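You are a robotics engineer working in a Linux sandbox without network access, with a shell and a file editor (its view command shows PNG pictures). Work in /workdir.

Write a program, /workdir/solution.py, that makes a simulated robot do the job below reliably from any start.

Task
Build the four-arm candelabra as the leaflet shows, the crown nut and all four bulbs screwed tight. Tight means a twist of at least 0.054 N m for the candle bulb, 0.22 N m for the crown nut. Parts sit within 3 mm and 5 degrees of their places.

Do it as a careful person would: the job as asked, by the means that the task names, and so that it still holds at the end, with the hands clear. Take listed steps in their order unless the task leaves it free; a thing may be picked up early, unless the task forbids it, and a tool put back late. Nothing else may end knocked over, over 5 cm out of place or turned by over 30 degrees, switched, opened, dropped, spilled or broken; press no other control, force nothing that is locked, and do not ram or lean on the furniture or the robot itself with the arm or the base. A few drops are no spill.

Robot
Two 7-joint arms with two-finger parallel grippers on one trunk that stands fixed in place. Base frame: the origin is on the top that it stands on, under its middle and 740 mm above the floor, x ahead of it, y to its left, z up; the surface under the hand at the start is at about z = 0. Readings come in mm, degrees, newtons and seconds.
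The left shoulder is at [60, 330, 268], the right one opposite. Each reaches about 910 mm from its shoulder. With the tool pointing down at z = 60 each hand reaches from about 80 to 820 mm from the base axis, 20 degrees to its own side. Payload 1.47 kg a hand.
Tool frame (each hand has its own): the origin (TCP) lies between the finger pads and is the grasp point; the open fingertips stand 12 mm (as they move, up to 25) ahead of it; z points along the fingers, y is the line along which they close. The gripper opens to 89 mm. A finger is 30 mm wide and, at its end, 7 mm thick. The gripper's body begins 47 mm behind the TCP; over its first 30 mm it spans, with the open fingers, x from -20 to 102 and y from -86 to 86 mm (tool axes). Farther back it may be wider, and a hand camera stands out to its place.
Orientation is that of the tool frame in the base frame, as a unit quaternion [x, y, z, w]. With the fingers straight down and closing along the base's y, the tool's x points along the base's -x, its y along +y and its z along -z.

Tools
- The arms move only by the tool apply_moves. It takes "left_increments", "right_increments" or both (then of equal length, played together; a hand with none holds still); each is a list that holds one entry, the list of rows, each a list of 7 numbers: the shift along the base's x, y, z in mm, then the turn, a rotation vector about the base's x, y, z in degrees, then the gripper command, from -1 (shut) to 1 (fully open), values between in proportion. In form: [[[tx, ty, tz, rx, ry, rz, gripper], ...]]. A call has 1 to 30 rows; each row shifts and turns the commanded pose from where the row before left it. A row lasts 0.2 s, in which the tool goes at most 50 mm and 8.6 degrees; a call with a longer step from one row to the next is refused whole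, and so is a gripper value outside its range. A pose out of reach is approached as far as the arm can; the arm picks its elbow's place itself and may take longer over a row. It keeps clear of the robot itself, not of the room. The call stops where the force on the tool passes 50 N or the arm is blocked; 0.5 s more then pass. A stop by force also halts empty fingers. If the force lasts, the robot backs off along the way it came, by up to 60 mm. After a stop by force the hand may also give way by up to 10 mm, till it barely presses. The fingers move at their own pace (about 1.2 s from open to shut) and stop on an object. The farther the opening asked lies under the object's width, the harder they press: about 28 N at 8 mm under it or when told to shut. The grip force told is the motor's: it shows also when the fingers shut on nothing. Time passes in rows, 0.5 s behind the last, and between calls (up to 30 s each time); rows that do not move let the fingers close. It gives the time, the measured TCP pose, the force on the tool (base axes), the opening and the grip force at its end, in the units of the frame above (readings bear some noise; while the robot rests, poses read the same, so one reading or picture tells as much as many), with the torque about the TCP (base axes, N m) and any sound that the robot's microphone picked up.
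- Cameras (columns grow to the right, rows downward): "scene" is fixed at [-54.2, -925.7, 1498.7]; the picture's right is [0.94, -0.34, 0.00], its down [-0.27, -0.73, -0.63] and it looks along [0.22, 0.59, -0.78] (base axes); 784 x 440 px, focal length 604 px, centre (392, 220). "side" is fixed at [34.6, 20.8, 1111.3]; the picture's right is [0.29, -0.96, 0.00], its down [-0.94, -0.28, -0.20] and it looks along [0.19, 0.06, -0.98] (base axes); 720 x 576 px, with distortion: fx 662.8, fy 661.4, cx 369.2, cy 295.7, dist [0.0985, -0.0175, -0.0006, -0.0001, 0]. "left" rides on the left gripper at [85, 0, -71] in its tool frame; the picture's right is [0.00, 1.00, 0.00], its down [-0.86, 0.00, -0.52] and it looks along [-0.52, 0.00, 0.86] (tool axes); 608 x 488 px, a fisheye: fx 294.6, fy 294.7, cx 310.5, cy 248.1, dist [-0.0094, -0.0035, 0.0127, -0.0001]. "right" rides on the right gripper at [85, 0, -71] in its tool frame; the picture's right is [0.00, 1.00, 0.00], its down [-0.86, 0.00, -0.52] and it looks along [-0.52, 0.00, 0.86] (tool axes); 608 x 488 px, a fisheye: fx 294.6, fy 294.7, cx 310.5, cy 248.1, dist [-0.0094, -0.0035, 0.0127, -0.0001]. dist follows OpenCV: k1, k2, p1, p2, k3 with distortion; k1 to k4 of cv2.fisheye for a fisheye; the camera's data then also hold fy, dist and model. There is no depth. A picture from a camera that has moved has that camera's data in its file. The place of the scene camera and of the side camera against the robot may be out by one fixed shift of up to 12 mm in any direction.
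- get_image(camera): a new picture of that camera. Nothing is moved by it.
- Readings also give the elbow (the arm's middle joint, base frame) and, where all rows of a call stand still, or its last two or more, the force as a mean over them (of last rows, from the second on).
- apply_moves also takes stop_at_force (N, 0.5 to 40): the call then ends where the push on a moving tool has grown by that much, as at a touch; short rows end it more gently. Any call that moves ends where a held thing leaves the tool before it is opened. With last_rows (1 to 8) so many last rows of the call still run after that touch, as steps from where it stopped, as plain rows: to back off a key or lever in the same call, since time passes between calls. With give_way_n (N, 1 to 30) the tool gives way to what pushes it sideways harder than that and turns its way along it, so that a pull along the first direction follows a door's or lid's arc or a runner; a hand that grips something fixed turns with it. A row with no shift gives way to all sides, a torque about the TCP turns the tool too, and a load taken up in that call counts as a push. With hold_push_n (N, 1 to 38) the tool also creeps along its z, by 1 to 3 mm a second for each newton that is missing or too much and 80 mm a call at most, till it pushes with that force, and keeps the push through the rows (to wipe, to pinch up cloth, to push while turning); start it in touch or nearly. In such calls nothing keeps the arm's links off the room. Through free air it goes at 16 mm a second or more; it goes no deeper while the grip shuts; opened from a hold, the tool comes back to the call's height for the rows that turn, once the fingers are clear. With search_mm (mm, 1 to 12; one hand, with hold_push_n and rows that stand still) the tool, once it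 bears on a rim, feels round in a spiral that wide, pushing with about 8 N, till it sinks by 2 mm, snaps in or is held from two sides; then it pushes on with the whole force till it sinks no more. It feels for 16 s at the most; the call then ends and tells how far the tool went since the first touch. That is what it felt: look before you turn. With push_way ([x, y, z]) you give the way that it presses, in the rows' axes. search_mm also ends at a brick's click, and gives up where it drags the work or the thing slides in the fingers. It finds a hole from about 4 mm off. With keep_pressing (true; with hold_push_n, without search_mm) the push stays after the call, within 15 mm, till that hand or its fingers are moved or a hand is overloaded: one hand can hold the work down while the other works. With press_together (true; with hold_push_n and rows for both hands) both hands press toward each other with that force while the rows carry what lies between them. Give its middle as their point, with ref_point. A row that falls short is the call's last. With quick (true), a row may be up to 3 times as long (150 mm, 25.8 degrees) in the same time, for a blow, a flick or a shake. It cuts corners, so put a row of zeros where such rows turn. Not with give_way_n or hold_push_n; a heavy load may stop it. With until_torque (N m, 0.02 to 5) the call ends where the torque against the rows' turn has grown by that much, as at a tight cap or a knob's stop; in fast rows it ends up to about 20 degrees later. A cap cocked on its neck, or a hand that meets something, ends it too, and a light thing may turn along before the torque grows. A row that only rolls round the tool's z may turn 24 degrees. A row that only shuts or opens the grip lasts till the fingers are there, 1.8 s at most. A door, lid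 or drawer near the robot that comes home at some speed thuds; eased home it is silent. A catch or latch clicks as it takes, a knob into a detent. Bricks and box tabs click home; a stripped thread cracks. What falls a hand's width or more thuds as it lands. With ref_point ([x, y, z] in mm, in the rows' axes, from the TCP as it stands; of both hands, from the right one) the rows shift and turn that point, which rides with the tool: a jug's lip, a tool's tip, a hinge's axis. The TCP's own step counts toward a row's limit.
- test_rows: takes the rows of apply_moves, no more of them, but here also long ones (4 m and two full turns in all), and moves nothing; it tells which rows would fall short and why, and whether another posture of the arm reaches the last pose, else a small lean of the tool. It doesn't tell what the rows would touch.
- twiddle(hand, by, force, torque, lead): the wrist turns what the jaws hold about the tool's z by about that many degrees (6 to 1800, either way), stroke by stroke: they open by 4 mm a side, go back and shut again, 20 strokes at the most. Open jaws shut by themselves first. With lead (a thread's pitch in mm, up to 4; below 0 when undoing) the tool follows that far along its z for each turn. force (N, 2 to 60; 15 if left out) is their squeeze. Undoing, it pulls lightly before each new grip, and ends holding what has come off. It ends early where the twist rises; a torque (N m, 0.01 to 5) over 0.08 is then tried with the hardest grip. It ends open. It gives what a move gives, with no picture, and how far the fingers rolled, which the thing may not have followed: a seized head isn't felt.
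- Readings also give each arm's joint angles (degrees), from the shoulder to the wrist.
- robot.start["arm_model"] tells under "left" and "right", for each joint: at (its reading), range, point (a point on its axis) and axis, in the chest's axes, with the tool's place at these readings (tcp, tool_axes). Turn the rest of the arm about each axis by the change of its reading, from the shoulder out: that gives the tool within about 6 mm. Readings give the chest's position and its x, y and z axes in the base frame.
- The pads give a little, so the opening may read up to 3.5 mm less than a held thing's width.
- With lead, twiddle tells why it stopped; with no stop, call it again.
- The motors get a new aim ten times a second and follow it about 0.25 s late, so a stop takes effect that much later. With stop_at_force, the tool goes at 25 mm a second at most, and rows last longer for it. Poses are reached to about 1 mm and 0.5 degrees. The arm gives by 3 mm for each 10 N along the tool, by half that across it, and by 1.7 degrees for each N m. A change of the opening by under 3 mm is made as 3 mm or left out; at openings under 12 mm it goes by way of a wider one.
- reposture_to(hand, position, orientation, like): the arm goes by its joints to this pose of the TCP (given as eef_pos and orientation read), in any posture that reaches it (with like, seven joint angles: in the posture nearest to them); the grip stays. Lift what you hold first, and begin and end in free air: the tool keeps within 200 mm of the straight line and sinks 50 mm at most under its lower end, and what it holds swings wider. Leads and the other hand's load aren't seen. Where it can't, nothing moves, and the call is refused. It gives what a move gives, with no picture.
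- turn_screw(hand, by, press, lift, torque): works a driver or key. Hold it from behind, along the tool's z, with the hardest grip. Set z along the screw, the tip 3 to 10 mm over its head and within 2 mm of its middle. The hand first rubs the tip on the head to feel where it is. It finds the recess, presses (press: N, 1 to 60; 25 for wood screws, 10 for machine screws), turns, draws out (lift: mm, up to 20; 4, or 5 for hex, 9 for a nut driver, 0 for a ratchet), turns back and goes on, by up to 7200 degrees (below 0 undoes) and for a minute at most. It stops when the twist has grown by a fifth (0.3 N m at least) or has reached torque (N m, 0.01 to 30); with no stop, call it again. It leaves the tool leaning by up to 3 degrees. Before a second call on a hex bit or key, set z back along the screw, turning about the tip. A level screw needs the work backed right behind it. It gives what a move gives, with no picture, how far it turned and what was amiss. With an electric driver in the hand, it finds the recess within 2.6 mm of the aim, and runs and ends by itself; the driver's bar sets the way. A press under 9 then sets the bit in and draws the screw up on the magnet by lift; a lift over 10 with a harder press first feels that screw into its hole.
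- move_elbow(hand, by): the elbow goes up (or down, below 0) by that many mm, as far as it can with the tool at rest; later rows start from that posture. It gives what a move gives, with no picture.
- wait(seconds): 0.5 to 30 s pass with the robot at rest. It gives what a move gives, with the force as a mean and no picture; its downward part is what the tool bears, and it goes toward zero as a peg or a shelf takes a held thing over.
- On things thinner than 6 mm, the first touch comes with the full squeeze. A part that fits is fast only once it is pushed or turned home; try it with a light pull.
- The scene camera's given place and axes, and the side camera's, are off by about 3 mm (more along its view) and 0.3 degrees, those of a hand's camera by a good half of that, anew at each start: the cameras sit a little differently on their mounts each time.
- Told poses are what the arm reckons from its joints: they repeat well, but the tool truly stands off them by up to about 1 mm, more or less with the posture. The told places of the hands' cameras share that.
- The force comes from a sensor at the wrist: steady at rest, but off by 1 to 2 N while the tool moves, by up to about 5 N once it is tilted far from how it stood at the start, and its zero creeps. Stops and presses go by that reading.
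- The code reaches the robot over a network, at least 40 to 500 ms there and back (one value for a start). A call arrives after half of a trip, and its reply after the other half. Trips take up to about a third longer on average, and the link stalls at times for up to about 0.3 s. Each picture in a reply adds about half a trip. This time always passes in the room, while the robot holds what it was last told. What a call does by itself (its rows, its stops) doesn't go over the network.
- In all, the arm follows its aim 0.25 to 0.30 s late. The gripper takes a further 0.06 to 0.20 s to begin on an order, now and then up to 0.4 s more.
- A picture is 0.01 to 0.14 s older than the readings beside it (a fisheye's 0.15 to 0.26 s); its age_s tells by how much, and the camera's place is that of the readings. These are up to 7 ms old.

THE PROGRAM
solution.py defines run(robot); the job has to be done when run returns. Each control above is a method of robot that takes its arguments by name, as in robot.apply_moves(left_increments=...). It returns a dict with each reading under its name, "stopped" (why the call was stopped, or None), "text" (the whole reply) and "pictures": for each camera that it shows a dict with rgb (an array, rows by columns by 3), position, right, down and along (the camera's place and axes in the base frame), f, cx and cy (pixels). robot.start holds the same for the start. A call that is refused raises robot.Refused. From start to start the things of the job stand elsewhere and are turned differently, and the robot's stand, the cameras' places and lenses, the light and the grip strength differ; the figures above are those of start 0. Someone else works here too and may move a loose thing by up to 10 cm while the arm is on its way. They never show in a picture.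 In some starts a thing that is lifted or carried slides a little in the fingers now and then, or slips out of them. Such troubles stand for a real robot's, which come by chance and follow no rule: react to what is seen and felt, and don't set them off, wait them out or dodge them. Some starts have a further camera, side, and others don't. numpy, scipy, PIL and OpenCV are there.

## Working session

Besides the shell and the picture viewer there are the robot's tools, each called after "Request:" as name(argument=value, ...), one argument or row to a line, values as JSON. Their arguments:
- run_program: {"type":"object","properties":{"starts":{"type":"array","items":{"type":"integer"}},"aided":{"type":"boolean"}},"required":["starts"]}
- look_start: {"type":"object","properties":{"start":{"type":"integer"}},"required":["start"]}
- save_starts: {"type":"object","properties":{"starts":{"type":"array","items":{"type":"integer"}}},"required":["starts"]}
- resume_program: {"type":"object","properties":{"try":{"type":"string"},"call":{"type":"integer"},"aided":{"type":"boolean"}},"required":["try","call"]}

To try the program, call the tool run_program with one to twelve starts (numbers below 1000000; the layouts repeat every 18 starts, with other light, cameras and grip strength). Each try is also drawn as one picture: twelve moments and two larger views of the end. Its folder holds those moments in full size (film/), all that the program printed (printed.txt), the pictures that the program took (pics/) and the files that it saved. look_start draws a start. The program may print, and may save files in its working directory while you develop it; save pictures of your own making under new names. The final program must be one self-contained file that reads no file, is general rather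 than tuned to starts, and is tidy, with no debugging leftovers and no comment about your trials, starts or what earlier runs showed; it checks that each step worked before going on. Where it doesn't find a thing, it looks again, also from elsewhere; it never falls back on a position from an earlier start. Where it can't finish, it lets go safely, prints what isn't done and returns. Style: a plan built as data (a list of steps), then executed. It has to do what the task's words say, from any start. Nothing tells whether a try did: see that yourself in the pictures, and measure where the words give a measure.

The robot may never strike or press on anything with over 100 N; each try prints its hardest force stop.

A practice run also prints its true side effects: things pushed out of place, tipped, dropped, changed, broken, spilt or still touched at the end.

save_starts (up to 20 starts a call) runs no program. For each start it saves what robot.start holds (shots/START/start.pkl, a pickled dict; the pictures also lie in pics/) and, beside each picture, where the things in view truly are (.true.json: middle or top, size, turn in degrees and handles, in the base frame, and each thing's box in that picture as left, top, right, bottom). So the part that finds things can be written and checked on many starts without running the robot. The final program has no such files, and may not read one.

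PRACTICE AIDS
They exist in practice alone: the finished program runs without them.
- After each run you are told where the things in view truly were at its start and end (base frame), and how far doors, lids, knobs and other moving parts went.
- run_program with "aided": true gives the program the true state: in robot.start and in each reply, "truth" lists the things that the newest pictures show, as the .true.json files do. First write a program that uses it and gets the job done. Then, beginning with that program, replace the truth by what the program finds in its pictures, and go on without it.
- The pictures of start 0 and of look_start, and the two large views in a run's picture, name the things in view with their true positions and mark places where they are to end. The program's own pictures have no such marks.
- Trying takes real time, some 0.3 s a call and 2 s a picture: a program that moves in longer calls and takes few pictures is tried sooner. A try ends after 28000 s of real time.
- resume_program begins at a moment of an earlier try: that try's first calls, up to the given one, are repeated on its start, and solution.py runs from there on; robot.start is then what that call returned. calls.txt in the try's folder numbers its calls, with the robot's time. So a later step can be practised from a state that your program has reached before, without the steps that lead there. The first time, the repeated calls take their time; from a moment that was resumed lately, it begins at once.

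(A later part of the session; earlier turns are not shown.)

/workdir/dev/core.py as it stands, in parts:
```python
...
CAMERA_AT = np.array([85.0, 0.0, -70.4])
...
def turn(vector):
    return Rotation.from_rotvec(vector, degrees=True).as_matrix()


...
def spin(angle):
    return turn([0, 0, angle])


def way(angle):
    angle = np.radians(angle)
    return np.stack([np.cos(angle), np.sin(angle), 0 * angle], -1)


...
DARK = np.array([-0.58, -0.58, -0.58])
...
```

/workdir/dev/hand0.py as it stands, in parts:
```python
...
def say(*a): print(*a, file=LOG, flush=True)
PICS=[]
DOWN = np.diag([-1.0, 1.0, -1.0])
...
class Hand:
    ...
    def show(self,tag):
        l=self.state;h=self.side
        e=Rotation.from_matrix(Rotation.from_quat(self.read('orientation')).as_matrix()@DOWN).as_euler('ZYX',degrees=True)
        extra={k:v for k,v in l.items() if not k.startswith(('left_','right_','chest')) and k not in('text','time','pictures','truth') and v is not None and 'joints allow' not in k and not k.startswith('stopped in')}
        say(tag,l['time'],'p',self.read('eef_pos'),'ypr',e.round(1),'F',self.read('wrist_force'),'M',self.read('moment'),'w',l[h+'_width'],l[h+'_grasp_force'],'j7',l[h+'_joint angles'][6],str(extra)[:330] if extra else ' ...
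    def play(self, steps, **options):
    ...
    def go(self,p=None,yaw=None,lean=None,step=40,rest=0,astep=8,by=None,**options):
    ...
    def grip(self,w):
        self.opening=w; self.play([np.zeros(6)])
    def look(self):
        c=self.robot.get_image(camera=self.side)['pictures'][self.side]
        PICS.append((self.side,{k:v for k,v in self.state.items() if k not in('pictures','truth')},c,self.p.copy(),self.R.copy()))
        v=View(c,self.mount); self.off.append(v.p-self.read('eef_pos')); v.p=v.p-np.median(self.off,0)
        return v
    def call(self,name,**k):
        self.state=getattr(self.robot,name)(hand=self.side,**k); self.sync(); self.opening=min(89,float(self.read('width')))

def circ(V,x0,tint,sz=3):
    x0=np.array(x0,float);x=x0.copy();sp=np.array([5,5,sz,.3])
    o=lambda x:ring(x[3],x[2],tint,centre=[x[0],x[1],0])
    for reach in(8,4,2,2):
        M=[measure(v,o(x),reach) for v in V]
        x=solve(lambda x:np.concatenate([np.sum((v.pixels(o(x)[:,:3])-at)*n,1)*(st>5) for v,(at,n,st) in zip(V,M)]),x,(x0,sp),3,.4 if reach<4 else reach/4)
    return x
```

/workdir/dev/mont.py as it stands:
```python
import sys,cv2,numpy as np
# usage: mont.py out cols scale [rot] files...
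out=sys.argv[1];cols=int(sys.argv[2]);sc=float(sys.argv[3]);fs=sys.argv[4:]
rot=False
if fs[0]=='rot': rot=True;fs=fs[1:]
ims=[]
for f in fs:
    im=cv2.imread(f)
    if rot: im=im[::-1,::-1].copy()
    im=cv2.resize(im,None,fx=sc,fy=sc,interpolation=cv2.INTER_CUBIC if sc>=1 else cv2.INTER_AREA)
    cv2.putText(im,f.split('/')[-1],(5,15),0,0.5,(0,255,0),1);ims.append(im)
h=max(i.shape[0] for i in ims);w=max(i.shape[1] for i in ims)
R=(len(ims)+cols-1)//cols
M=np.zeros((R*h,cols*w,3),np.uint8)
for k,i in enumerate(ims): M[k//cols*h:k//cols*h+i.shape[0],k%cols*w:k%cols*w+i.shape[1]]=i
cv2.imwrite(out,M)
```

```bash
cd /workdir; cat runs/011_start0/log.txt | cut -c1-330
```

```text
q [ 104.3  -36.5  -33.5  131.4  -19.3   80.9 -135.2]
-60 102 0 left hand would fall short: row 2, 3 (row 2: the arm would meet the robot's body; short by 72.0 mm and 0.0 degrees; no clear posture reaches the last pose from here)
-60 102 -15 left hand would fall short: row 2, 3 (row 2: the arm would meet the robot's body; short by 47.0 mm and 0.0 degrees; no clear posture reaches the last pose from here)
-60 102 -25 left hand would fall short: row 2, 3 (row 2: the arm would meet the robot's body; short by 28.0 mm and 0.0 degrees; no clear posture reaches the last pose from here; it does with the tool turned by [-1.0, 29.0, 9.0] degrees about the base axes)
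-60 102 -35 left hand would fall short: row 2, 3 (row 2: the arm would meet the robot's body; short by 10.0 mm and 0.0 degrees; no clear posture reaches the last pose from here; it does with the tool turned by [27.0, 5.0, -12.0] degrees about the base axes)
-60 102 -45 left hand would fall short: row 2, 3 (row 2: the arm would meet the robot's body; short by 10.0 mm and 0.0 degrees; no clear posture reaches the last pose from here; it does with the tool turned by [25.0, 7.0, -15.0] degrees about the base axes)
-60 130 0 left hand would fall short: row 2, 3 (row 2: the arm would meet the robot's body; short by 44.0 mm and 0.0 degrees; no clear posture reaches the last pose from here; it does with the tool turned by [19.0, 23.0, 0.0] degrees about the base axes)
-60 130 -15 left hand would fall short: row 2, 3 (row 2: the arm would meet the robot's body; short by 20.0 mm and 0.0 degrees; no clear posture reaches the last pose from here; it does with the tool turned by [10.0, 12.0, 0.0] degrees about the base axes)
-60 130 -25 every row is in reach
-60 170 0 left hand would fall short: row 3 (row 3: joint 2, 4 at its end (1 is at the shoulder); short by 11.0 mm and 0.0 degrees; another posture of the arm reaches the last pose)
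-60 170 -15 every row is in reach
-60 210 0 every row is in reach
-60 250 0 every row is in reach
q [  24.5  -75.5  -48.3  126.4  -51.   111.6 -100.6]
70 102 0 left hand would fall short: row 2, 3 (row 2: the arm would meet the robot's body; short by 71.0 mm and 0.0 degrees; no clear posture reaches the last pose from here)
70 102 -15 left hand would fall short: row 2, 3 (row 2: the arm would meet the robot's body; short by 44.0 mm and 0.0 degrees; no clear posture reaches the last pose from here; it does with the tool turned by [-30.0, 0.0, 0.0] degrees about the base axes)
70 102 -25 left hand would fall short: row 2, 3 (row 2: the arm would meet the robot's body; short by 26.0 mm and 0.0 degrees; no clear posture reaches the last pose from here; it does with the tool turned by [-15.0, 0.0, 0.0] degrees about the base axes)
70 102 -35 left hand would fall short: row 2, 3 (row 2: the arm would meet the robot's body; short by 6.0 mm and 0.0 degrees; no clear posture reaches the last pose from here; it does with the tool turned by [-11.0, -9.0, 6.0] degrees about the base axes)
70 102 -45 every row is in reach
70 130 0 left hand would fall short: row 2, 3 (row 2: the arm would meet the robot's body; short by 42.0 mm and 0.0 degrees; no clear posture reaches the last pose from here; it does with the tool turned by [-30.0, 0.0, 0.0] degrees about the base axes)
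70 130 -15 left hand would fall short: row 2, 3 (row 2: the arm would meet the robot's body; short by 17.0 mm and 0.0 degrees; no clear posture reaches the last pose from here; it does with the tool turned by [-15.0, 0.0, 0.0] degrees about the base axes)
70 130 -25 left hand would fall short: row 3 (row 3: the arm would meet the robot's body; short by 16.0 mm and 0.0 degrees; no clear posture reaches the last pose from here; it does with the tool turned by [-11.0, -10.0, 5.0] degrees about the base axes)
70 130 -35 every row is in reach
70 170 0 left hand would fall short: row 3 (row 3: the arm would meet the robot's body; short by 53.0 mm and 0.0 degrees; no clear posture reaches the last pose from here; it does with the tool turned by [-11.0, -11.0, 0.0] degrees about the base axes)
70 170 -15 every row is in reach
70 210 0 every row is in reach
70 250 0 every row is in reach
dict_keys(['stopped', 'text', 'every row is in reach', 'pictures'])
```

```bash
cd /workdir; cat > dev/exp12.py <<'E'
def run(robot):
    L,R=Hand(robot,'left'),Hand(robot,'right')
    try:
        body(robot,L,R)
    finally:
        pickle.dump(PICS,open('pics.pkl','wb'))
def pose(y,l): return spin(y)@turn([0,-l,0])@DOWN
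TEAL=np.array([-.8,.4,.45])
def holder(H,X,yaw,lean):
    V=[]; Q=pose(yaw,lean); cam=Q@CAMERA_AT
    H.go(X+[0,0,110]+40*way(yaw),yaw,lean)
    H.go(X+[0,0,80]+60*way(yaw),yaw,lean,rest=2); V.append(H.look())
    H.go(X+[0,0,60]+50*way(yaw+90),rest=2); V.append(H.look())
    H.go(X+[0,0,60]-50*way(yaw+90),rest=2); V.append(H.look())
    x=circ(V,[*X,9],DARK); say('holder outer',x)
    x=circ(V,[*X,7.2],DARK); say('holder inner',x)
    return x[:3]
def body(robot,L,R):
    R.go([300,-400,350],-20,0)
    S=np.array([327.,79.5,0])
    for k,(C,y,lean,a,y2) in enumerate((((315,218),100,-20,108,90),((140,229),-30,-35,198,-40),((153,408),60,-40,18,0),((209,514),75,0,-72,0))):
        C=np.array([*C,0.]); L.grip(66)
        L.go(C+[0,0,260]+150*way(y)*(k in(1,2)),y,lean); Q=pose(y,lean); th=np.radians(-lean)
        L.go(C+[0,0,13]-110*Q[:,2]+40*way(y),rest=2); V=[L.look()]
        L.go(C+[0,0,13]-75*Q[:,2],rest=2); V.append(L.look())
        x=circ(V,[*C[:2],14,24.2],TEAL); say('cup',x); C[:2]=x[:2]
        cx=-8*np.sin(th)/.707; cz=22.5-(10-(cx+15)*np.sin(th))/np.cos(th); G=C+[0,0,12.5]-Q@[cx,0,cz]
        L.go(G,step=15,rest=1); L.look(); L.grip(0); L.show('grip'); L.look()
        L.go(G+[0,0,25],step=10)
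        L.go(G+[0,0,25]-120*Q[:,2]); L.go(L.p*[1,1,0]+[0,0,250]+100*way(y)*(k in(1,2)),rest=2); L.show('lift'); v=L.look()
        X=holder(L,S+109*way(a)+[0,0,145],y2,lean)
        Q=pose(y2,lean); T=X-Q@[cx,0,cz]+[0,0,12.5]
        L.go(T+[0,0,40],rest=2); v=L.look()
        x=circ([v],[*X[:2],X[2]+40+14,24.2],TEAL); say('held',x-[*X,0]); T[:2]-=(x[:2]-X[:2])-(v.p-L.p)[:2]
        L.go(T+[0,0,8],rest=2); L.look(); L.show('over'); say('T',T)
        ok=L.go(T+[0,0,-52],step=1.5,stop_at_force=2); L.show('touch'); L.look()
        if L.p[2]>T[2]-30:
            L.play([np.zeros(6)]*3,hold_push_n=4,search_mm=2,push_way=[0,0,-1]); L.show('search'); L.look()
        L.grip(60); L.show('open'); L.go(L.p+[0,0,110],rest=2); L.look()
        L.go(L.p*[1,1,0]+[0,0,280])
    L.go([300,400,350],20,0)
E
cat dev/core.py dev/hand0.py dev/exp12.py > solution.py
```

```text
(no output)
```

Request:
resume_program(
  try="009_start0",
  call=222,
)

```text
start 0: the program ran to its end; ended at 743 s after 133 calls; force stops 1, the hardest at 67 N; side effects: none; picture: runs/012_start0/film.png
truly, at the start (base frame, mm): candelabra stand middle [327.0, 80.0, 55.0], turned -72.0 degrees; candelabra arm middle [408.0, 494.0, 54.0], turned 169.0 degrees; enamel drip cup middle [209.0, 514.0, 7.0], turned -101.0 degrees; candle sleeve middle [470.0, 32.0, 19.0], turned -80.0 degrees; candelabra arm middle [396.0, 435.0, 54.0], turned 169.0 degrees; enamel drip cup middle [153.0, 408.0, 7.0], turned -115.0 degrees; candle sleeve middle [340.0, -88.0, 19.0], turned -114.0 degrees; candelabra arm middle [385.0, 377.0, 54.0], turned 169.0 degrees; enamel drip cup middle [140.0, 229.0, 7.0], turned -115.0 degrees; candle sleeve middle [331.0, -194.0, 19.0], turned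 -91.0 degrees; candelabra arm middle [373.0, 318.0, 54.0], turned 169.0 degrees; enamel drip cup middle [315.0, 218.0, 7.0], turned -85.0 degrees; candle sleeve middle [239.0, -206.0, 19.0], turned -80.0 degrees; candle bulb middle [448.0, -119.0, 51.0], turned 79.0 degrees; candle bulb middle [437.0, -178.0, 51.0], turned 79.0 degrees; candle bulb middle [426.0, -237.0, 51.0], turned 79.0 degrees
truly, at the end (base frame, mm): candelabra stand middle [331.0, 76.0, 55.0], turned -74.0 degrees; candelabra arm middle [314.0, 142.0, 104.0], turned 104.0 degrees; enamel drip cup middle [360.0, -29.0, 111.0], turned -178.0 degrees; candle sleeve middle [470.0, 32.0, 19.0], turned -80.0 degrees; candelabra arm middle [397.0, 94.0, 104.0], turned 15.0 degrees; enamel drip cup middle [484.0, 151.0, 7.0], turned -154.0 degrees; candle sleeve middle [340.0, -88.0, 19.0], turned -114.0 degrees; candelabra arm middle [349.0, 10.0, 104.0], turned -75.0 degrees; enamel drip cup middle [227.0, 45.0, 111.0], turned -130.0 degrees; candle sleeve middle [331.0, -194.0, 19.0], turned -91.0 degrees; candelabra arm middle [265.0, 56.0, 104.0], turned -163.0 degrees; enamel drip cup middle [304.0, 181.0, 111.0], turned -128.0 degrees; candle sleeve middle [239.0, -206.0, 19.0], turned -80.0 degrees; candle bulb middle [448.0, -119.0, 51.0], turned 79.0 degrees; candle bulb middle [437.0, -178.0, 51.0], turned 79.0 degrees; candle bulb middle [426.0, -237.0, 51.0], turned 79.0 degrees
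```

```bash
cd /workdir; cat runs/012_start0/log.txt | cut -c1-250; python3 dev/mont.py v/m.png 6 0.5 $(ls runs/012_start0/pics/*.png | head -24)
```

```text
cup [315.02 217.99  13.73  24.15]
grip 553.2 p [314.3 220.6  29.2] ypr [100.3  20.2   0.1] F [0.1 0.5 0.9] M [-0.05  0.03  0.  ] w 48.4 26.8 j7 -64.9 
lift 557.8 p [307.3 260.6 250.1] ypr [100.2  20.1   0.2] F [-0.2  0.4 -0.5] M [-0.07 -0.03  0.  ] w 48.4 27.2 j7 -52.6 
holder outer [294.22 183.01 142.79   9.09]
holder inner [294.31 183.29 146.75   7.02]
held [-0.01  0.11 52.82 24.15]
over 567.4 p [293.7 185.5 183.7] ypr [90.3 20.2  0.1] F [-0.2  0.5  0.2] M [-0.05 -0.03  0.02] w 48.4 27.7 j7 -55.0 
T [294.21 185.37 175.52]
touch 576.3 p [294.2 185.5 133. ] ypr [90.3 20.2  0.1] F [0.3 0.5 0.8] M [-0.1   0.02  0.  ] w 48.4 27.3 j7 -58.3 {'stopped': "stopped in row 6 (left hand): the force on the tool changed by as much as was asked; the commanded pose now lies on the row
open 577.8 p [294.1 185.5 132.9] ypr [90.3 20.2  0. ] F [0.2 0.5 0. ] M [-0.08  0.03 -0.01] w 59.6 0.0 j7 -58.3 
SHORT [229.3 177.5 103.1] [233.2 176.6 111.1] time: 587.8
left_eef_pos: [233.2, 176.6, 111.1]
left_orientation: [0.238, 0.93, 0.084, -0.266]
left_wrist_force: [-1.8, 8.2, 33.1]
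left_mean force: [-1.87, 8.95, 32.85]
left_moment: [-0.09, -1.76, 0.44]
left_width: 65.7
left_grasp_force: 0.1
left_joint angles: [119.6, -41.5, -79.1, 144.4, -27.9, 82.3, -139.7]
left_elbow: [196.8, 467.0, 494.1]
right_eef_pos: [301.1, -399.9, 350.1]
right_orientation
cup [139.74 228.47  14.4   24.15]
grip 594.1 p [143.2 226.5  31. ] ypr [-27.5  31.6   2.2] F [0.  0.5 0.9] M [-0.12 -0.05  0.05] w 46.3 26.2 j7 -134.3 {'stops so far': '1, the hardest at 67 N'}
lift 599.0 p [289.5 143.  251.6] ypr [-27.5  31.6   2.2] F [-0.2  1.   0.2] M [-0.15 -0.04  0.06] w 46.3 26.7 j7 -142.2 {'stops so far': '1, the hardest at 67 N'}
holder outer [226.09  44.07 144.59   8.94]
holder inner [225.26  44.02 146.01   7.42]
held [-0.93  1.2  52.01 24.1 ]
over 609.1 p [230.   40.8 184.8] ypr [-40.2  35.8  -0.1] F [0. 1. 0.] M [-0.14 -0.01  0.07] w 46.3 26.9 j7 -143.2 {'stops so far': '1, the hardest at 67 N'}
T [229.69  40.51 175.54]
touch 611.4 p [230.3  41.1 177.4] ypr [-40.2  35.8  -0.1] F [-0.2  0.7  1.3] M [-0.13 -0.1   0.03] w 46.3 27.3 j7 -143.0 {'stopped': "stopped in row 7 (left hand): the force on the tool changed by as much as was asked; the commanded pose now lies on 
search 621.0 p [232.   40.9 135.3] ypr [-40.2  35.7   0.1] F [-0.2  0.7  2.2] M [-0.07 -0.09  0.01] w 46.3 26.6 j7 -141.9 {'stopped': 'stopped in row 3 (left hand): it sank and bears again, or is held from two sides; the commanded pose is now the mea
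open 622.4 p [232.   40.9 135.2] ypr [-40.2  35.7   0.1] F [-0.3  0.5  0.8] M [-0.12 -0.08  0.02] w 59.6 0.0 j7 -141.9 {'stops so far': '1, the hardest at 67 N'}
cup [152.74 408.15  14.11  24.16]
grip 639.5 p [155.1 412.1  29.5] ypr [59.8 39.8 -0. ] F [0.3 0.3 0.3] M [-0.04  0.03  0.  ] w 48.4 27.5 j7 -116.4 {'stops so far': '1, the hardest at 67 N'}
lift 644.1 p [243.8 565.6 250.2] ypr [59.8 39.8 -0. ] F [ 0.1  0.7 -0.2] M [-0.08  0.01  0.02] w 48.4 27.0 j7 -119.8 {'stops so far': '1, the hardest at 67 N'}
holder outer [429.22 112.86 146.36   9.01]
holder inner [430.58 115.44 144.94   7.35]
held [-0.12 -0.05 52.83 24.14]
over 656.2 p [435.7 116.2 181.8] ypr [-0.1 39.9 -0.1] F [0.1 0.9 0. ] M [-0.11  0.    0.1 ] w 48.4 27.2 j7 -120.7 {'stops so far': '1, the hardest at 67 N'}
T [435.49 115.63 174.32]
touch 658.4 p [436.1 116.  175.1] ypr [-0.1 39.9 -0.1] F [-0.1  1.4  0.9] M [-0.17  0.    0.13] w 48.4 26.6 j7 -120.9 {'stopped': "stopped in row 7 (left hand): the force on the tool changed by as much as was asked; the commanded pose now lies on the
search 675.9 p [434.  115.8 173.8] ypr [-0.9 39.8 -0.2] F [0.1 0.  3.1] M [-0.13  0.01  0.07] w 48.4 26.7 j7 -120.6 {'the left tool went since the first touch': [-2.5, -0.2, -0.9], 'stops so far': '1, the hardest at 67 N'}
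open 677.4 p [433.9 115.8 172.7] ypr [-0.9 39.8 -0.2] F [-0.2  0.8 -0.4] M [-0.09  0.01  0.08] w 60.3 0.1 j7 -120.7 {'heard': 'thud', 'stops so far': '1, the hardest at 67 N'}
cup [208.86 513.63  14.    24.14]
grip 692.9 p [208.5 513.6  24. ] ypr [75.6 -0.  -0.3] F [-0.1  0.9  0.4] M [-0.15 -0.01  0.01] w 48.4 27.4 j7 -102.7 {'stops so far': '1, the hardest at 67 N'}
lift 697.4 p [208.2 513.3 249. ] ypr [75.6 -0.1 -0.2] F [-0.1  0.7 -0.4] M [-0.11 -0.01  0.  ] w 48.4 27.5 j7 -97.5 {'stops so far': '1, the hardest at 67 N'}
holder outer [360.47 -27.53 145.7    8.97]
holder inner [362.19 -28.66 146.48   7.07]
held [ 0.28 -0.52 52.54 24.15]
over 709.8 p [361.1 -27.6 178.1] ypr [ 0.6  0.  -0.3] F [-0.2  0.7 -0.2] M [-0.11 -0.02  0.  ] w 48.4 27.2 j7 -133.7 {'stops so far': '1, the hardest at 67 N'}
T [361.45 -28.5  171.48]
touch 712.7 p [361.7 -28.4 165.4] ypr [ 0.6  0.  -0.3] F [ 0.8  1.1 -0.4] M [-0.12 -0.03  0.  ] w 48.4 27.1 j7 -136.2 {'stopped': "stopped in row 11 (left hand): the force on the tool changed by as much as was asked; the commanded pose now lies on th
search 734.9 p [360.1 -28.9 127.8] ypr [-0.9  0.7 -0.2] F [ 3.5 -0.4  3.2] M [-0.09 -0.05  0.01] w 48.4 27.6 j7 -141.0 {'the left tool went since the first touch': [-1.5, -0.1, -0.1], 'stops so far': '1, the hardest at 67 N'}
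open 736.8 p [360.  -28.9 127.8] ypr [-1.   0.5 -0.3] F [0.1 0.4 0.1] M [-0.06  0.03  0.01] w 60.3 0.0 j7 -141.0 {'stops so far': '1, the hardest at 67 N'}
```

View /workdir/v/m.png

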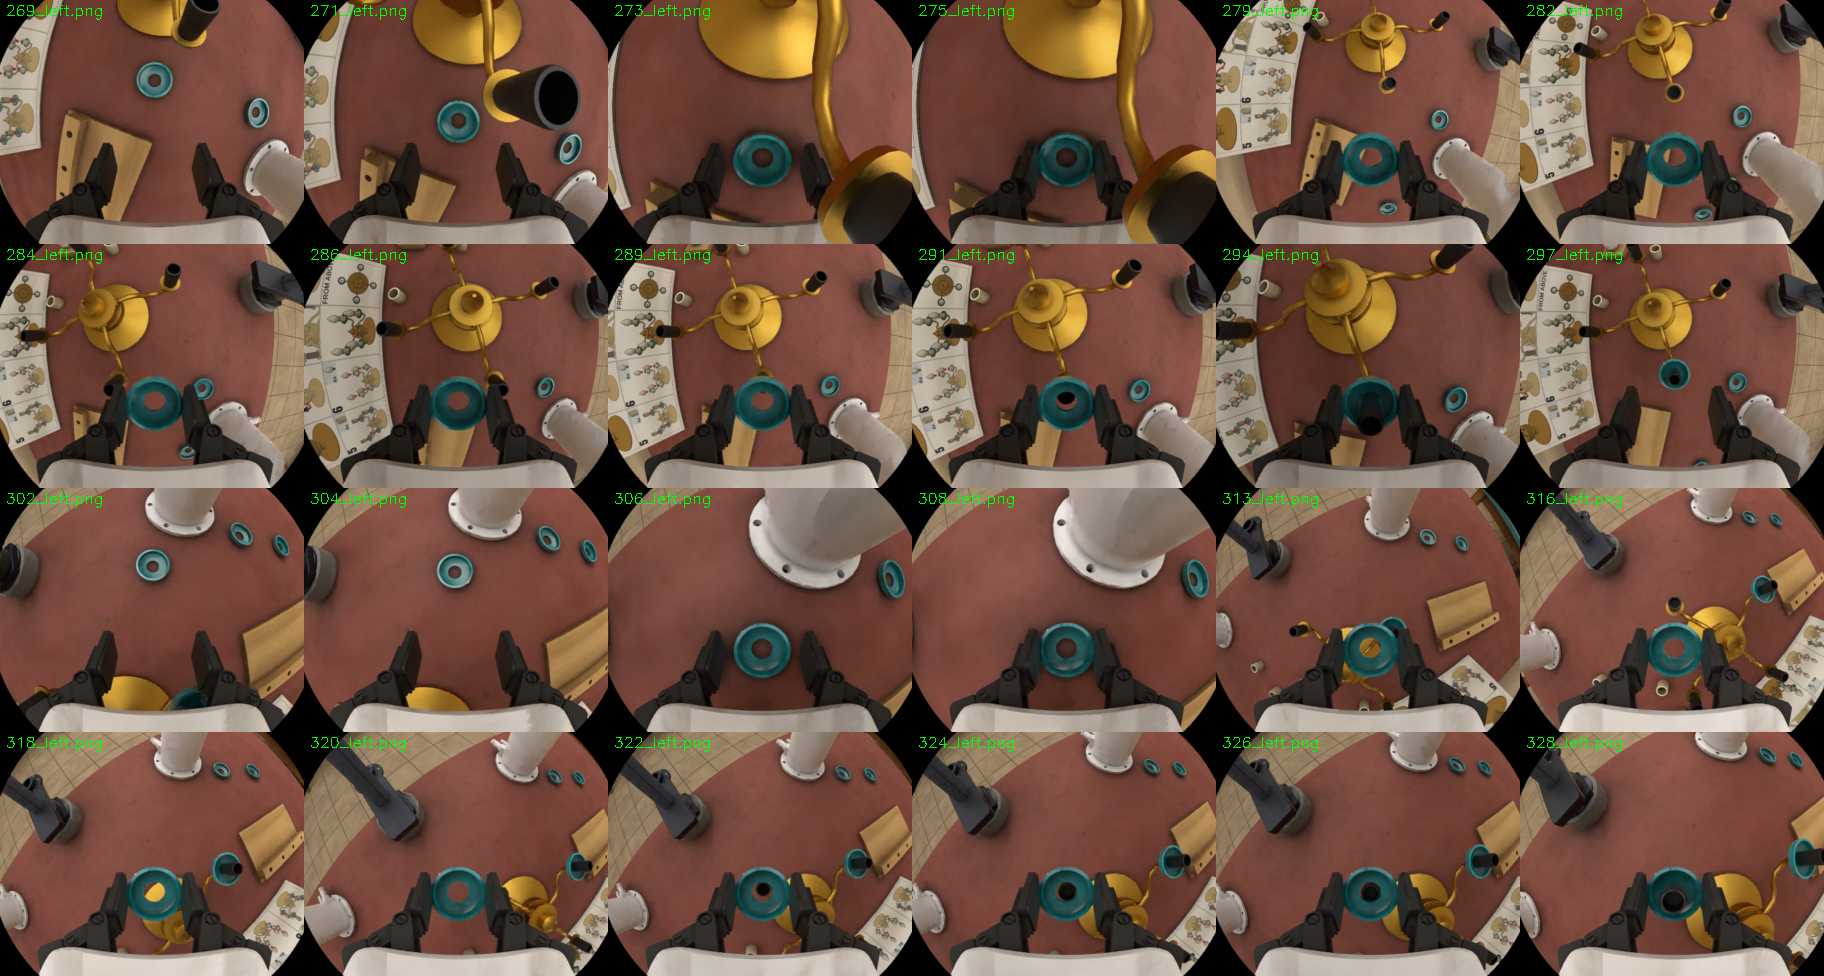

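```bash
cd /workdir; tail -1 runs/012_start0/calls.txt; cat > dev/exp13.py <<'E'
def run(robot):
    L,R=Hand(robot,'left'),Hand(robot,'right')
    try:
        body(robot,L,R)
    finally:
        pickle.dump(PICS,open('pics.pkl','wb'))
def pose(y,l): return spin(y)@turn([0,-l,0])@DOWN
CREAM=np.array([.3,.7,.65])
def holder(H,X,yaw,up):
    V=[]
    H.go(X+[0,0,up+90]+85*way(yaw),yaw,0)
    H.go(X+[0,0,up+25]+85*way(yaw),yaw,0,rest=2); V.append(H.look())
    H.go(X+[0,0,up+25]+35*way(yaw),rest=2); V.append(H.look())
    x=circ(V,[*X,9],DARK); say('holder outer',x)
    y=circ(V,[*X,7.2],DARK); say('holder inner',y)
    return x[:3]
def body(robot,L,R):
    HX=[np.array([361.5,-28.8,146]),np.array([228,45,146])]
    for k,(C,y) in enumerate((((331,-194),-60),((239,-206),-100))):
        C=np.array([*C,0.]); R.grip(46)
        R.go(C+[0,0,260],y,0)
        R.go(C+[0,0,120]+70*way(y),rest=2); V=[R.look()]
        R.go(C+[0,0,100],rest=2); V.append(R.look())
        x=circ(V,[*C[:2],38,9.5],DARK); say('sleeve',x); C[:2]=x[:2]
        R.go(C+[0,0,42],step=15,rest=1); R.look(); R.grip(0); R.show('grip'); R.look()
        R.go(C+[0,0,240],rest=2); R.show('lift'); R.look()
        y2=(-72,-30)[k]
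        X=holder(R,HX[k],y2,42); HX[k][:2]=X[:2]; T=HX[k]+[0,0,42]
        R.go(T+[0,0,30],rest=2); v=R.look()
        x=circ([v],[*X[:2],T[2]+30-4,9.5],DARK); say('held',x-[*v.p,0])
        R.go(T+[0,0,5],rest=2); R.look(); R.show('over'); say('T',T)
        R.go(T+[0,0,-48],step=1.5,stop_at_force=2); R.show('touch'); R.look()
        if R.p[2]>T[2]-30:
            R.play([np.zeros(6)]*3,hold_push_n=4,search_mm=2); R.show('search'); R.look()
        R.grip(40); R.show('open'); R.go(R.p+[0,0,110],rest=2); R.look()
    for k,C in enumerate(((437,-178),(426,-237))):
        C=np.array([*C,0.]); R.grip(55); y=-101
        R.go(R.p*[1,1,0]+[0,0,300]); R.go(C+[0,0,300],y,0)
        R.go(C+[0,0,160]+85*way(y),rest=2); R.look()
        R.go(C+[0,0,150],rest=2); R.look()
        C[0]+=1
        R.go(C+[0,0,66],step=10,rest=1); R.look(); R.grip(0); R.show('grip'); R.look()
        R.go(C+[0,0,100],step=5,rest=2); R.show('lift'); R.look()
        R.go(C+[0,0,300],rest=2); R.show('lift'); R.look()
        y2=(40,70)[k]
        R.go(HX[k]+[0,0,160],y2)
        holder(R,HX[k],y2,58); T=HX[k]+[0,0,58]
        R.go(T+[0,0,30],rest=2); v=R.look()
        R.go(T+[0,0,5],rest=2); R.look(); R.show('over'); say('T',T)
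        R.go(T+[0,0,-30],step=1,stop_at_force=2); R.show('touch'); R.look()
        if R.p[2]>T[2]-2:
            R.play([np.zeros(6)]*3,hold_push_n=4,search_mm=2); R.show('search'); R.look()
        for j in range(3):
            R.go(by=-90,astep=15,hold_push_n=3,give_way_n=1.5,until_torque=.1); R.show('turn')
        for j in range(3):
            R.call('twiddle',by=900,lead=2.8,torque=.04); R.show('twiddle'); R.look()
            if R.state['stopped']: break
        if k==0:
            R.grip(0); R.show('shut')
            for j in range(24):
                R.go(by=-2 if j<14 else -6,rest=3); R.show('tight')
        R.grip(55); R.go(R.p+[0,0,100],rest=2); R.look()
E
cat dev/core.py dev/hand0.py dev/exp13.py > solution.py
```

```text
355 742.9 s apply_moves
```

Request:
resume_program(
  try="012_start0",
  call=355,
)

```text
start 0: the program ran to its end; ended at 1110 s after 151 calls; force stops 1, the hardest at 67 N; side effects: none; picture: runs/013_start0/film.png
truly, at the start (base frame, mm): candelabra stand middle [327.0, 80.0, 55.0], turned -72.0 degrees; candelabra arm middle [408.0, 494.0, 54.0], turned 169.0 degrees; enamel drip cup middle [209.0, 514.0, 7.0], turned -101.0 degrees; candle sleeve middle [470.0, 32.0, 19.0], turned -80.0 degrees; candelabra arm middle [396.0, 435.0, 54.0], turned 169.0 degrees; enamel drip cup middle [153.0, 408.0, 7.0], turned -115.0 degrees; candle sleeve middle [340.0, -88.0, 19.0], turned -114.0 degrees; candelabra arm middle [385.0, 377.0, 54.0], turned 169.0 degrees; enamel drip cup middle [140.0, 229.0, 7.0], turned -115.0 degrees; candle sleeve middle [331.0, -194.0, 19.0], turned -91.0 degrees; candelabra arm middle [373.0, 318.0, 54.0], turned 169.0 degrees; enamel drip cup middle [315.0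, 218.0, 7.0], turned -85.0 degrees; candle sleeve middle [239.0, -206.0, 19.0], turned -80.0 degrees; candle bulb middle [448.0, -119.0, 51.0], turned 79.0 degrees; candle bulb middle [437.0, -178.0, 51.0], turned 79.0 degrees; candle bulb middle [426.0, -237.0, 51.0], turned 79.0 degrees
truly, at the end (base frame, mm): candelabra stand middle [331.0, 76.0, 55.0], turned -74.0 degrees; candelabra arm middle [314.0, 142.0, 104.0], turned 104.0 degrees; enamel drip cup middle [357.0, -30.0, 111.0], turned -180.0 degrees; candle sleeve middle [470.0, 32.0, 19.0], turned -80.0 degrees; candelabra arm middle [397.0, 93.0, 104.0], turned 14.0 degrees; enamel drip cup middle [484.0, 151.0, 7.0], turned -154.0 degrees; candle sleeve middle [340.0, -88.0, 19.0], turned -114.0 degrees; candelabra arm middle [348.0, 9.0, 104.0], turned -77.0 degrees; enamel drip cup middle [227.0, 44.0, 111.0], turned -129.0 degrees; candle sleeve middle [357.0, -30.0, 127.0], turned -104.0 degrees; candelabra arm middle [265.0, 56.0, 104.0], turned -163.0 degrees; enamel drip cup middle [304.0, 181.0, 111.0], turned -128.0 degrees; candle sleeve middle [227.0, 44.0, 127.0], turned -11.0 degrees; candle bulb middle [448.0, -118.0, 51.0], turned 79.0 degrees; candle bulb middle [357.0, -30.0, 173.0], turned -142.0 degrees; candle bulb middle [227.0, 44.0, 173.0], turned 177.0 degrees
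```

```bash
cd /workdir; sed -e "s/'stops so far': '1, the hardest at 67 N'//" runs/013_start0/log.txt | cut -c1-230; python3 dev/mont.py v/m.png 6 0.5 $(ls runs/013_start0/pics/*.png | sed -n '2,12p;25,43p')
```

```text
sleeve [ 331.99 -193.52   38.72    9.52]
grip 754.3 p [ 331.6 -194.5   41.6] ypr [-60.   0.   0.] F [-0.4  0.5 -0.3] M [-0.09 -0.05  0.01] w 25.6 27.6 j7 -89.1 {}
lift 756.6 p [ 331.2 -194.2  240. ] ypr [-60.    0.1  -0.1] F [-0.2  0.5 -0.4] M [-0.08 -0.03  0.01] w 25.6 27.7 j7 -85.5 {}
holder outer [362.28 -30.26 145.92   8.6 ]
holder inner [360.93 -29.03 146.65   6.98]
held [-0.41  0.92 -3.03  9.6 ]
over 766.0 p [362.  -31.2 193.3] ypr [-72.   -0.   -0.3] F [-0.2  0.4 -0.1] M [-0.06 -0.02  0.01] w 25.6 27.6 j7 -63.1 {}
T [362.28 -30.26 188.  ]
touch 768.0 p [361.9 -30.9 186. ] ypr [-72.   -0.   -0.3] F [-0.4  1.  -0.3] M [-0.05  0.    0.01] w 25.6 27.5 j7 -63.2 {'stopped': "stopped in row 6 (right hand): the force on the tool changed by as much as was asked; the command
search 792.5 p [363.4 -29.4 149.5] ypr [-71.4   0.6  -0.3] F [-3.8 -0.6  5. ] M [-0.08  0.01  0.01] w 25.6 27.6 j7 -64.7 {'the right tool went since the first touch': [1.6, 1.0, 0.0], }
open 794.4 p [363.4 -29.6 149.5] ypr [-71.4   0.6  -0.3] F [-0.3  0.1 -0.3] M [-0.04 -0.03  0.01] w 39.6 0.1 j7 -64.5 {}
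sleeve [ 239.5  -204.68   38.78    9.54]
grip 806.8 p [ 240.1 -205.1   40.2] ypr [-100.9   -0.1    0.3] F [-0.1  0.2  0. ] M [-0.04  0.    0.01] w 26.5 27.9 j7 -40.5 {}
lift 809.2 p [ 240.  -204.6  237.8] ypr [-100.9   -0.1   -0.1] F [ 0.   0.4 -0.2] M [-0.07  0.01  0.01] w 26.5 27.9 j7 -41.2 {}
holder outer [229.09  44.19 145.8    8.65]
holder inner [227.61  45.18 146.16   7.04]
held [-0.4   0.24 -1.16  9.61]
over 819.1 p [229.2  43.5 190.9] ypr [-30.7   0.    0. ] F [-0.1  0.3 -0.1] M [-0.06 -0.02  0.02] w 26.5 28.0 j7 -83.8 {}
T [229  44 188]
touch 821.3 p [229.6  43.6 185.7] ypr [-30.7   0.    0. ] F [-0.2  0.7  0.5] M [-0.09 -0.03  0.01] w 26.5 28.0 j7 -83.8 {'stopped': "stopped in row 7 (right hand): the force on the tool changed by as much as was asked; the command
search 829.8 p [228.8  42.8 147.9] ypr [-30.9  -0.1   0.1] F [-0.2  0.1  1.1] M [-0.03 -0.02  0.01] w 26.5 28.3 j7 -83.6 {'stopped': 'stopped in row 3 (right hand): it sank and bears again, or is held from two sides; the commanded
open 831.5 p [228.7  42.8 147.8] ypr [-30.9  -0.1   0.1] F [-0.1  0.1 -0.2] M [-0.03 -0.01  0.01] w 40.0 0.1 j7 -83.6 {}
grip 847.9 p [ 438.  -177.9   65.5] ypr [-100.8   -0.1   -0.1] F [-0.3  0.4  0.1] M [-0.07 -0.06  0.01] w 34.9 27.7 j7 -59.2 {}
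lift 850.6 p [ 437.7 -177.2   99. ] ypr [-100.8   -0.1   -0.1] F [ 0.1  0.4 -0.1] M [-0.08  0.02  0.01] w 34.9 27.8 j7 -57.3 {}
lift 852.9 p [ 438.3 -177.2  299.4] ypr [-100.8   -0.1   -0.2] F [-0.4  0.3 -0.8] M [-0.06 -0.05  0.01] w 34.9 27.9 j7 -53.6 {}
holder outer [362.76 -28.73 146.25   9.52]
holder inner [361.83 -30.39 146.6    7.72]
over 866.3 p [362.4 -29.9 208.1] ypr [40.1 -0.   0.1] F [-0.2  0.5 -0.3] M [-0.09 -0.02  0.01] w 34.9 28.1 j7 -139.2 {}
T [362.28 -30.26 204.  ]
touch 870.2 p [362.4 -29.4 195.3] ypr [40.1  0.1  0. ] F [-0.4  0.   0.1] M [-0.03 -0.05  0.02] w 34.9 27.9 j7 -138.9 {'stopped': "stopped in row 15 (right hand): the force on the tool changed by as much as was asked; the commande
turn 872.3 p [362.4 -29.5 194.8] ypr [-50.3   0.2   0.3] F [2.2 1.6 1.8] M [ 0.   -0.03  0.03] w 34.9 27.9 j7 -64.2 {}
turn 874.4 p [362.5 -29.5 194. ] ypr [-140.1    0.5   -0.1] F [-0.9 -0.5  3.4] M [-0.09 -0.06  0.02] w 34.9 28.1 j7 13.8 {}
turn 876.3 p [362.5 -29.3 193.2] ypr [129.8   0.3   0. ] F [-0.7  0.1  2.8] M [-0.09 -0.01  0.02] w 34.9 27.7 j7 100.2 {}
twiddle 947.1 p [362.3 -29.  188.1] ypr [-125.1   -0.1    1. ] F [ 0.   0.7 -0.1] M [-0.12  0.    0.  ] w 51.2 0.1 j7 -9.3 {'stopped': 'the twist at the wrist rose to the torque asked for', , 'fingers rolled': 772.0, 'strokes': 7}
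shut 948.9 p [362.3 -29.  188.2] ypr [-125.1   -0.1    1. ] F [0.1 0.7 0.2] M [-0.13  0.02  0.  ] w 34.9 28.5 j7 -9.3 {}
tight 950.5 p [362.3 -29.  188.2] ypr [-127.2   -0.1    1. ] F [ 0.2  0.4 -0.1] M [-0.09  0.03  0.07] w 34.9 27.6 j7 -7.3 {}
tight 952.0 p [362.3 -29.  188.2] ypr [-128.9   -0.1    1. ] F [-0.2  0.5 -0.1] M [-0.12 -0.02  0.09] w 34.9 27.8 j7 -5.5 {}
tight 953.5 p [362.2 -29.  188.1] ypr [-131.    -0.1    1. ] F [ 0.1  0.5 -0.1] M [-0.11  0.01  0.09] w 34.9 27.6 j7 -3.5 {}
tight 955.0 p [362.2 -29.  188.1] ypr [-132.9   -0.1    1. ] F [0.2 0.3 0.1] M [-0.08  0.04  0.08] w 34.9 28.4 j7 -1.6 {}
tight 956.5 p [362.2 -29.  188.1] ypr [-135.    -0.1    0.9] F [ 0.3  0.2 -0.4] M [-0.06  0.05  0.09] w 34.9 28.4 j7 0.4 {}
tight 957.9 p [362.2 -29.  188.1] ypr [-136.9   -0.1    0.9] F [ 0.   0.5 -0.1] M [-0.11  0.01  0.09] w 34.9 27.5 j7 2.4 {}
tight 959.4 p [362.2 -29.  188.1] ypr [-138.8   -0.1    0.9] F [ 0.3  0.6 -0.1] M [-0.12  0.06  0.15] w 34.9 28.1 j7 4.3 {}
tight 960.9 p [361.5 -29.1 188. ] ypr [-140.    -0.3    0.9] F [-2.5 -0.2  0.4] M [-0.15  0.03  0.48] w 34.9 27.8 j7 5.5 {}
tight 962.4 p [361.7 -28.9 187.9] ypr [-142.2   -0.4    0.8] F [-3.1  1.2  0. ] M [-0.08  0.    0.43] w 34.9 27.7 j7 7.6 {}
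tight 963.9 p [361.9 -28.7 187.8] ypr [-144.6   -0.3    1. ] F [-2.8  1.2  0.2] M [-0.02  0.15  0.37] w 34.9 27.7 j7 10.1 {}
tight 965.4 p [361.7 -28.8 187.8] ypr [-146.4   -0.4    1. ] F [-1.2 -0.1  0.1] M [-0.11  0.05  0.33] w 34.9 27.9 j7 11.8 {}
tight 966.9 p [362.1 -28.7 187.8] ypr [-148.2   -0.5    0.9] F [-2.2  1.6 -0.3] M [-0.06  0.07  0.4 ] w 34.4 28.2 j7 13.4 {}
tight 968.4 p [361.8 -28.6 187.8] ypr [-150.6   -0.3    1. ] F [-0.9  0.3  0.3] M [-0.09  0.03  0.45] w 34.4 28.0 j7 16.0 {}
tight 969.9 p [362.1 -28.5 187.8] ypr [-152.2   -0.3    0.9] F [-2.3  1.7  0.2] M [-0.1   0.08  0.53] w 34.4 27.9 j7 17.4 {}
tight 971.4 p [361.7 -28.7 187.7] ypr [-158.4   -0.4    1. ] F [-2.7  1.8  0.2] M [-0.11 -0.01  0.48] w 34.9 28.4 j7 23.6 {}
tight 972.9 p [362.4 -28.7 187.6] ypr [-164.3   -0.3    1.1] F [-0.4  0.3  0.1] M [-0.05  0.    0.39] w 34.9 28.1 j7 29.6 {}
tight 974.4 p [362.1 -29.1 187.7] ypr [-170.4   -0.3    1.1] F [-0.3 -0.5  0.7] M [-0.08  0.02  0.44] w 34.4 28.3 j7 35.6 {}
tight 975.9 p [362.4 -29.5 187.6] ypr [-176.3   -0.3    1.1] F [ 0.5 -0.8  0.1] M [-0.13  0.    0.52] w 34.9 28.3 j7 41.2 {}
tight 977.4 p [363.3 -30.4 187.8] ypr [177.5   0.    1. ] F [ 2.6 -1.7 -0.1] M [-0.23 -0.03  0.4 ] w 34.9 28.0 j7 47.2 {}
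tight 978.9 p [363.3 -30.9 187.9] ypr [171.6   0.1   1. ] F [ 0.9 -4.1  1.1] M [-0.18 -0.05  0.48] w 34.4 27.6 j7 53.1 {}
tight 980.4 p [363.1 -31.4 187.8] ypr [165.9   0.1   1.4] F [ 2.  -5.9  1.3] M [-0.33  0.02  0.58] w 34.9 27.4 j7 58.9 {}
tight 981.8 p [362.9 -32.  187.6] ypr [159.6   0.1   1.1] F [ 1.4 -7.3  1.4] M [-0.23  0.    0.47] w 34.9 28.0 j7 64.8 {}
tight 983.4 p [362.4 -32.5 187.7] ypr [153.5   0.1   1.3] F [-0.7 -8.   1.1] M [-0.17  0.    0.54] w 34.4 27.1 j7 70.8 {}
SHORT [362.3 -29.  188.1] [363.  -33.7 187.7] time: 984.8
left_eef_pos: [297.5, 401.0, 347.7]
left_orientation: [-0.179, 0.984, 0.001, -0.001]
left_wrist_force: [0.3, 0.3, -0.6]
left_mean force: [0.59, 0.1, -0.39]
left_moment: [-0.04, 0.05, 0.0]
left_width: 60.3
left_grasp_force: 0.1
left_joint angles: [63.2, -70.1, -34.9, 129.9, -35.4, 112.0, -124.4]
left_elbow: [-30.8, 576.0, 408.1]
right_eef_pos: [363.0, -33.7, 187.7]
right_orientation: [0
tight 984.8 p [363.  -33.7 187.7] ypr [147.7   0.1   1.4] F [ -0.6 -11.2   2.3] M [-0.3   0.04  0.6 ] w 34.9 27.4 j7 76.3 {}
SHORT [363.  -33.7 287.7] [362.  -29.  288.9] time: 988.3
left_eef_pos: [297.5, 401.0, 347.7]
left_orientation: [-0.179, 0.984, 0.001, -0.001]
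left_wrist_force: [0.9, 0.2, -0.5]
left_mean force: [0.62, 0.12, -0.37]
left_moment: [-0.03, 0.14, 0.0]
left_width: 60.3
left_grasp_force: 0.0
left_joint angles: [63.2, -70.1, -34.9, 129.9, -35.4, 112.0, -124.4]
left_elbow: [-30.8, 576.0, 408.1]
right_eef_pos: [362.0, -29.0, 288.9]
right_orientation: [
grip 1003.4 p [ 427.3 -237.3   65.2] ypr [-101.1    0.1    0.4] F [-0.2  0.5  0.1] M [-0.09  0.    0.01] w 34.9 26.6 j7 -64.8 {}
lift 1006.1 p [ 427.6 -236.5   99.4] ypr [-101.     0.1    0.4] F [-0.3  0.7 -0.5] M [-0.12 -0.04  0.  ] w 34.9 26.8 j7 -62.0 {}
lift 1008.6 p [ 427.4 -236.9  299.6] ypr [-101.     0.1    0.2] F [ 0.1  0.1 -0.5] M [-0.03  0.03  0.01] w 34.9 26.9 j7 -57.7 {}
holder outer [228.51  43.18 146.91   9.48]
holder inner [229.22  44.83 147.04   7.75]
over 1021.6 p [229.3  43.8 207.8] ypr [70.  -0.1  0.2] F [ 0.1  0.8 -0.1] M [-0.13  0.02  0.01] w 34.9 27.1 j7 -157.9 {}
T [229  44 204]
touch 1024.5 p [228.8  44.3 200.7] ypr [70.  -0.1  0.2] F [-0.8  0.2  0.3] M [-0.09 -0.03  0.01] w 34.9 26.2 j7 -157.9 {'stopped': "stopped in row 10 (right hand): the force on the tool changed by as much as was asked; the command
turn 1026.7 p [229.   43.6 195.5] ypr [-20.    0.3   0.6] F [-1.   1.  -1.2] M [-0.02 -0.07  0.02] w 34.9 27.1 j7 -81.6 {}
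turn 1029.0 p [227.7  43.7 194.2] ypr [-110.4    0.4    0.8] F [-0.1  2.   1.4] M [-0.08 -0.07  0.  ] w 34.9 27.1 j7 4.0 {}
turn 1030.8 p [227.6  43.5 193.4] ypr [159.9   0.1   0.6] F [-0.1  1.5  0.6] M [-0.12  0.    0.02] w 34.9 27.0 j7 90.0 {}
twiddle 1105.9 p [227.9  44.9 186.6] ypr [-124.    -0.4   -0.5] F [-0.1  0.5 -0.2] M [-0.09 -0.01  0.  ] w 50.8 0.0 j7 7.0 {'stopped': 'the twist at the wrist rose to the torque asked for', , 'fingers rolled': 854.0, 'strokes': 7}
```

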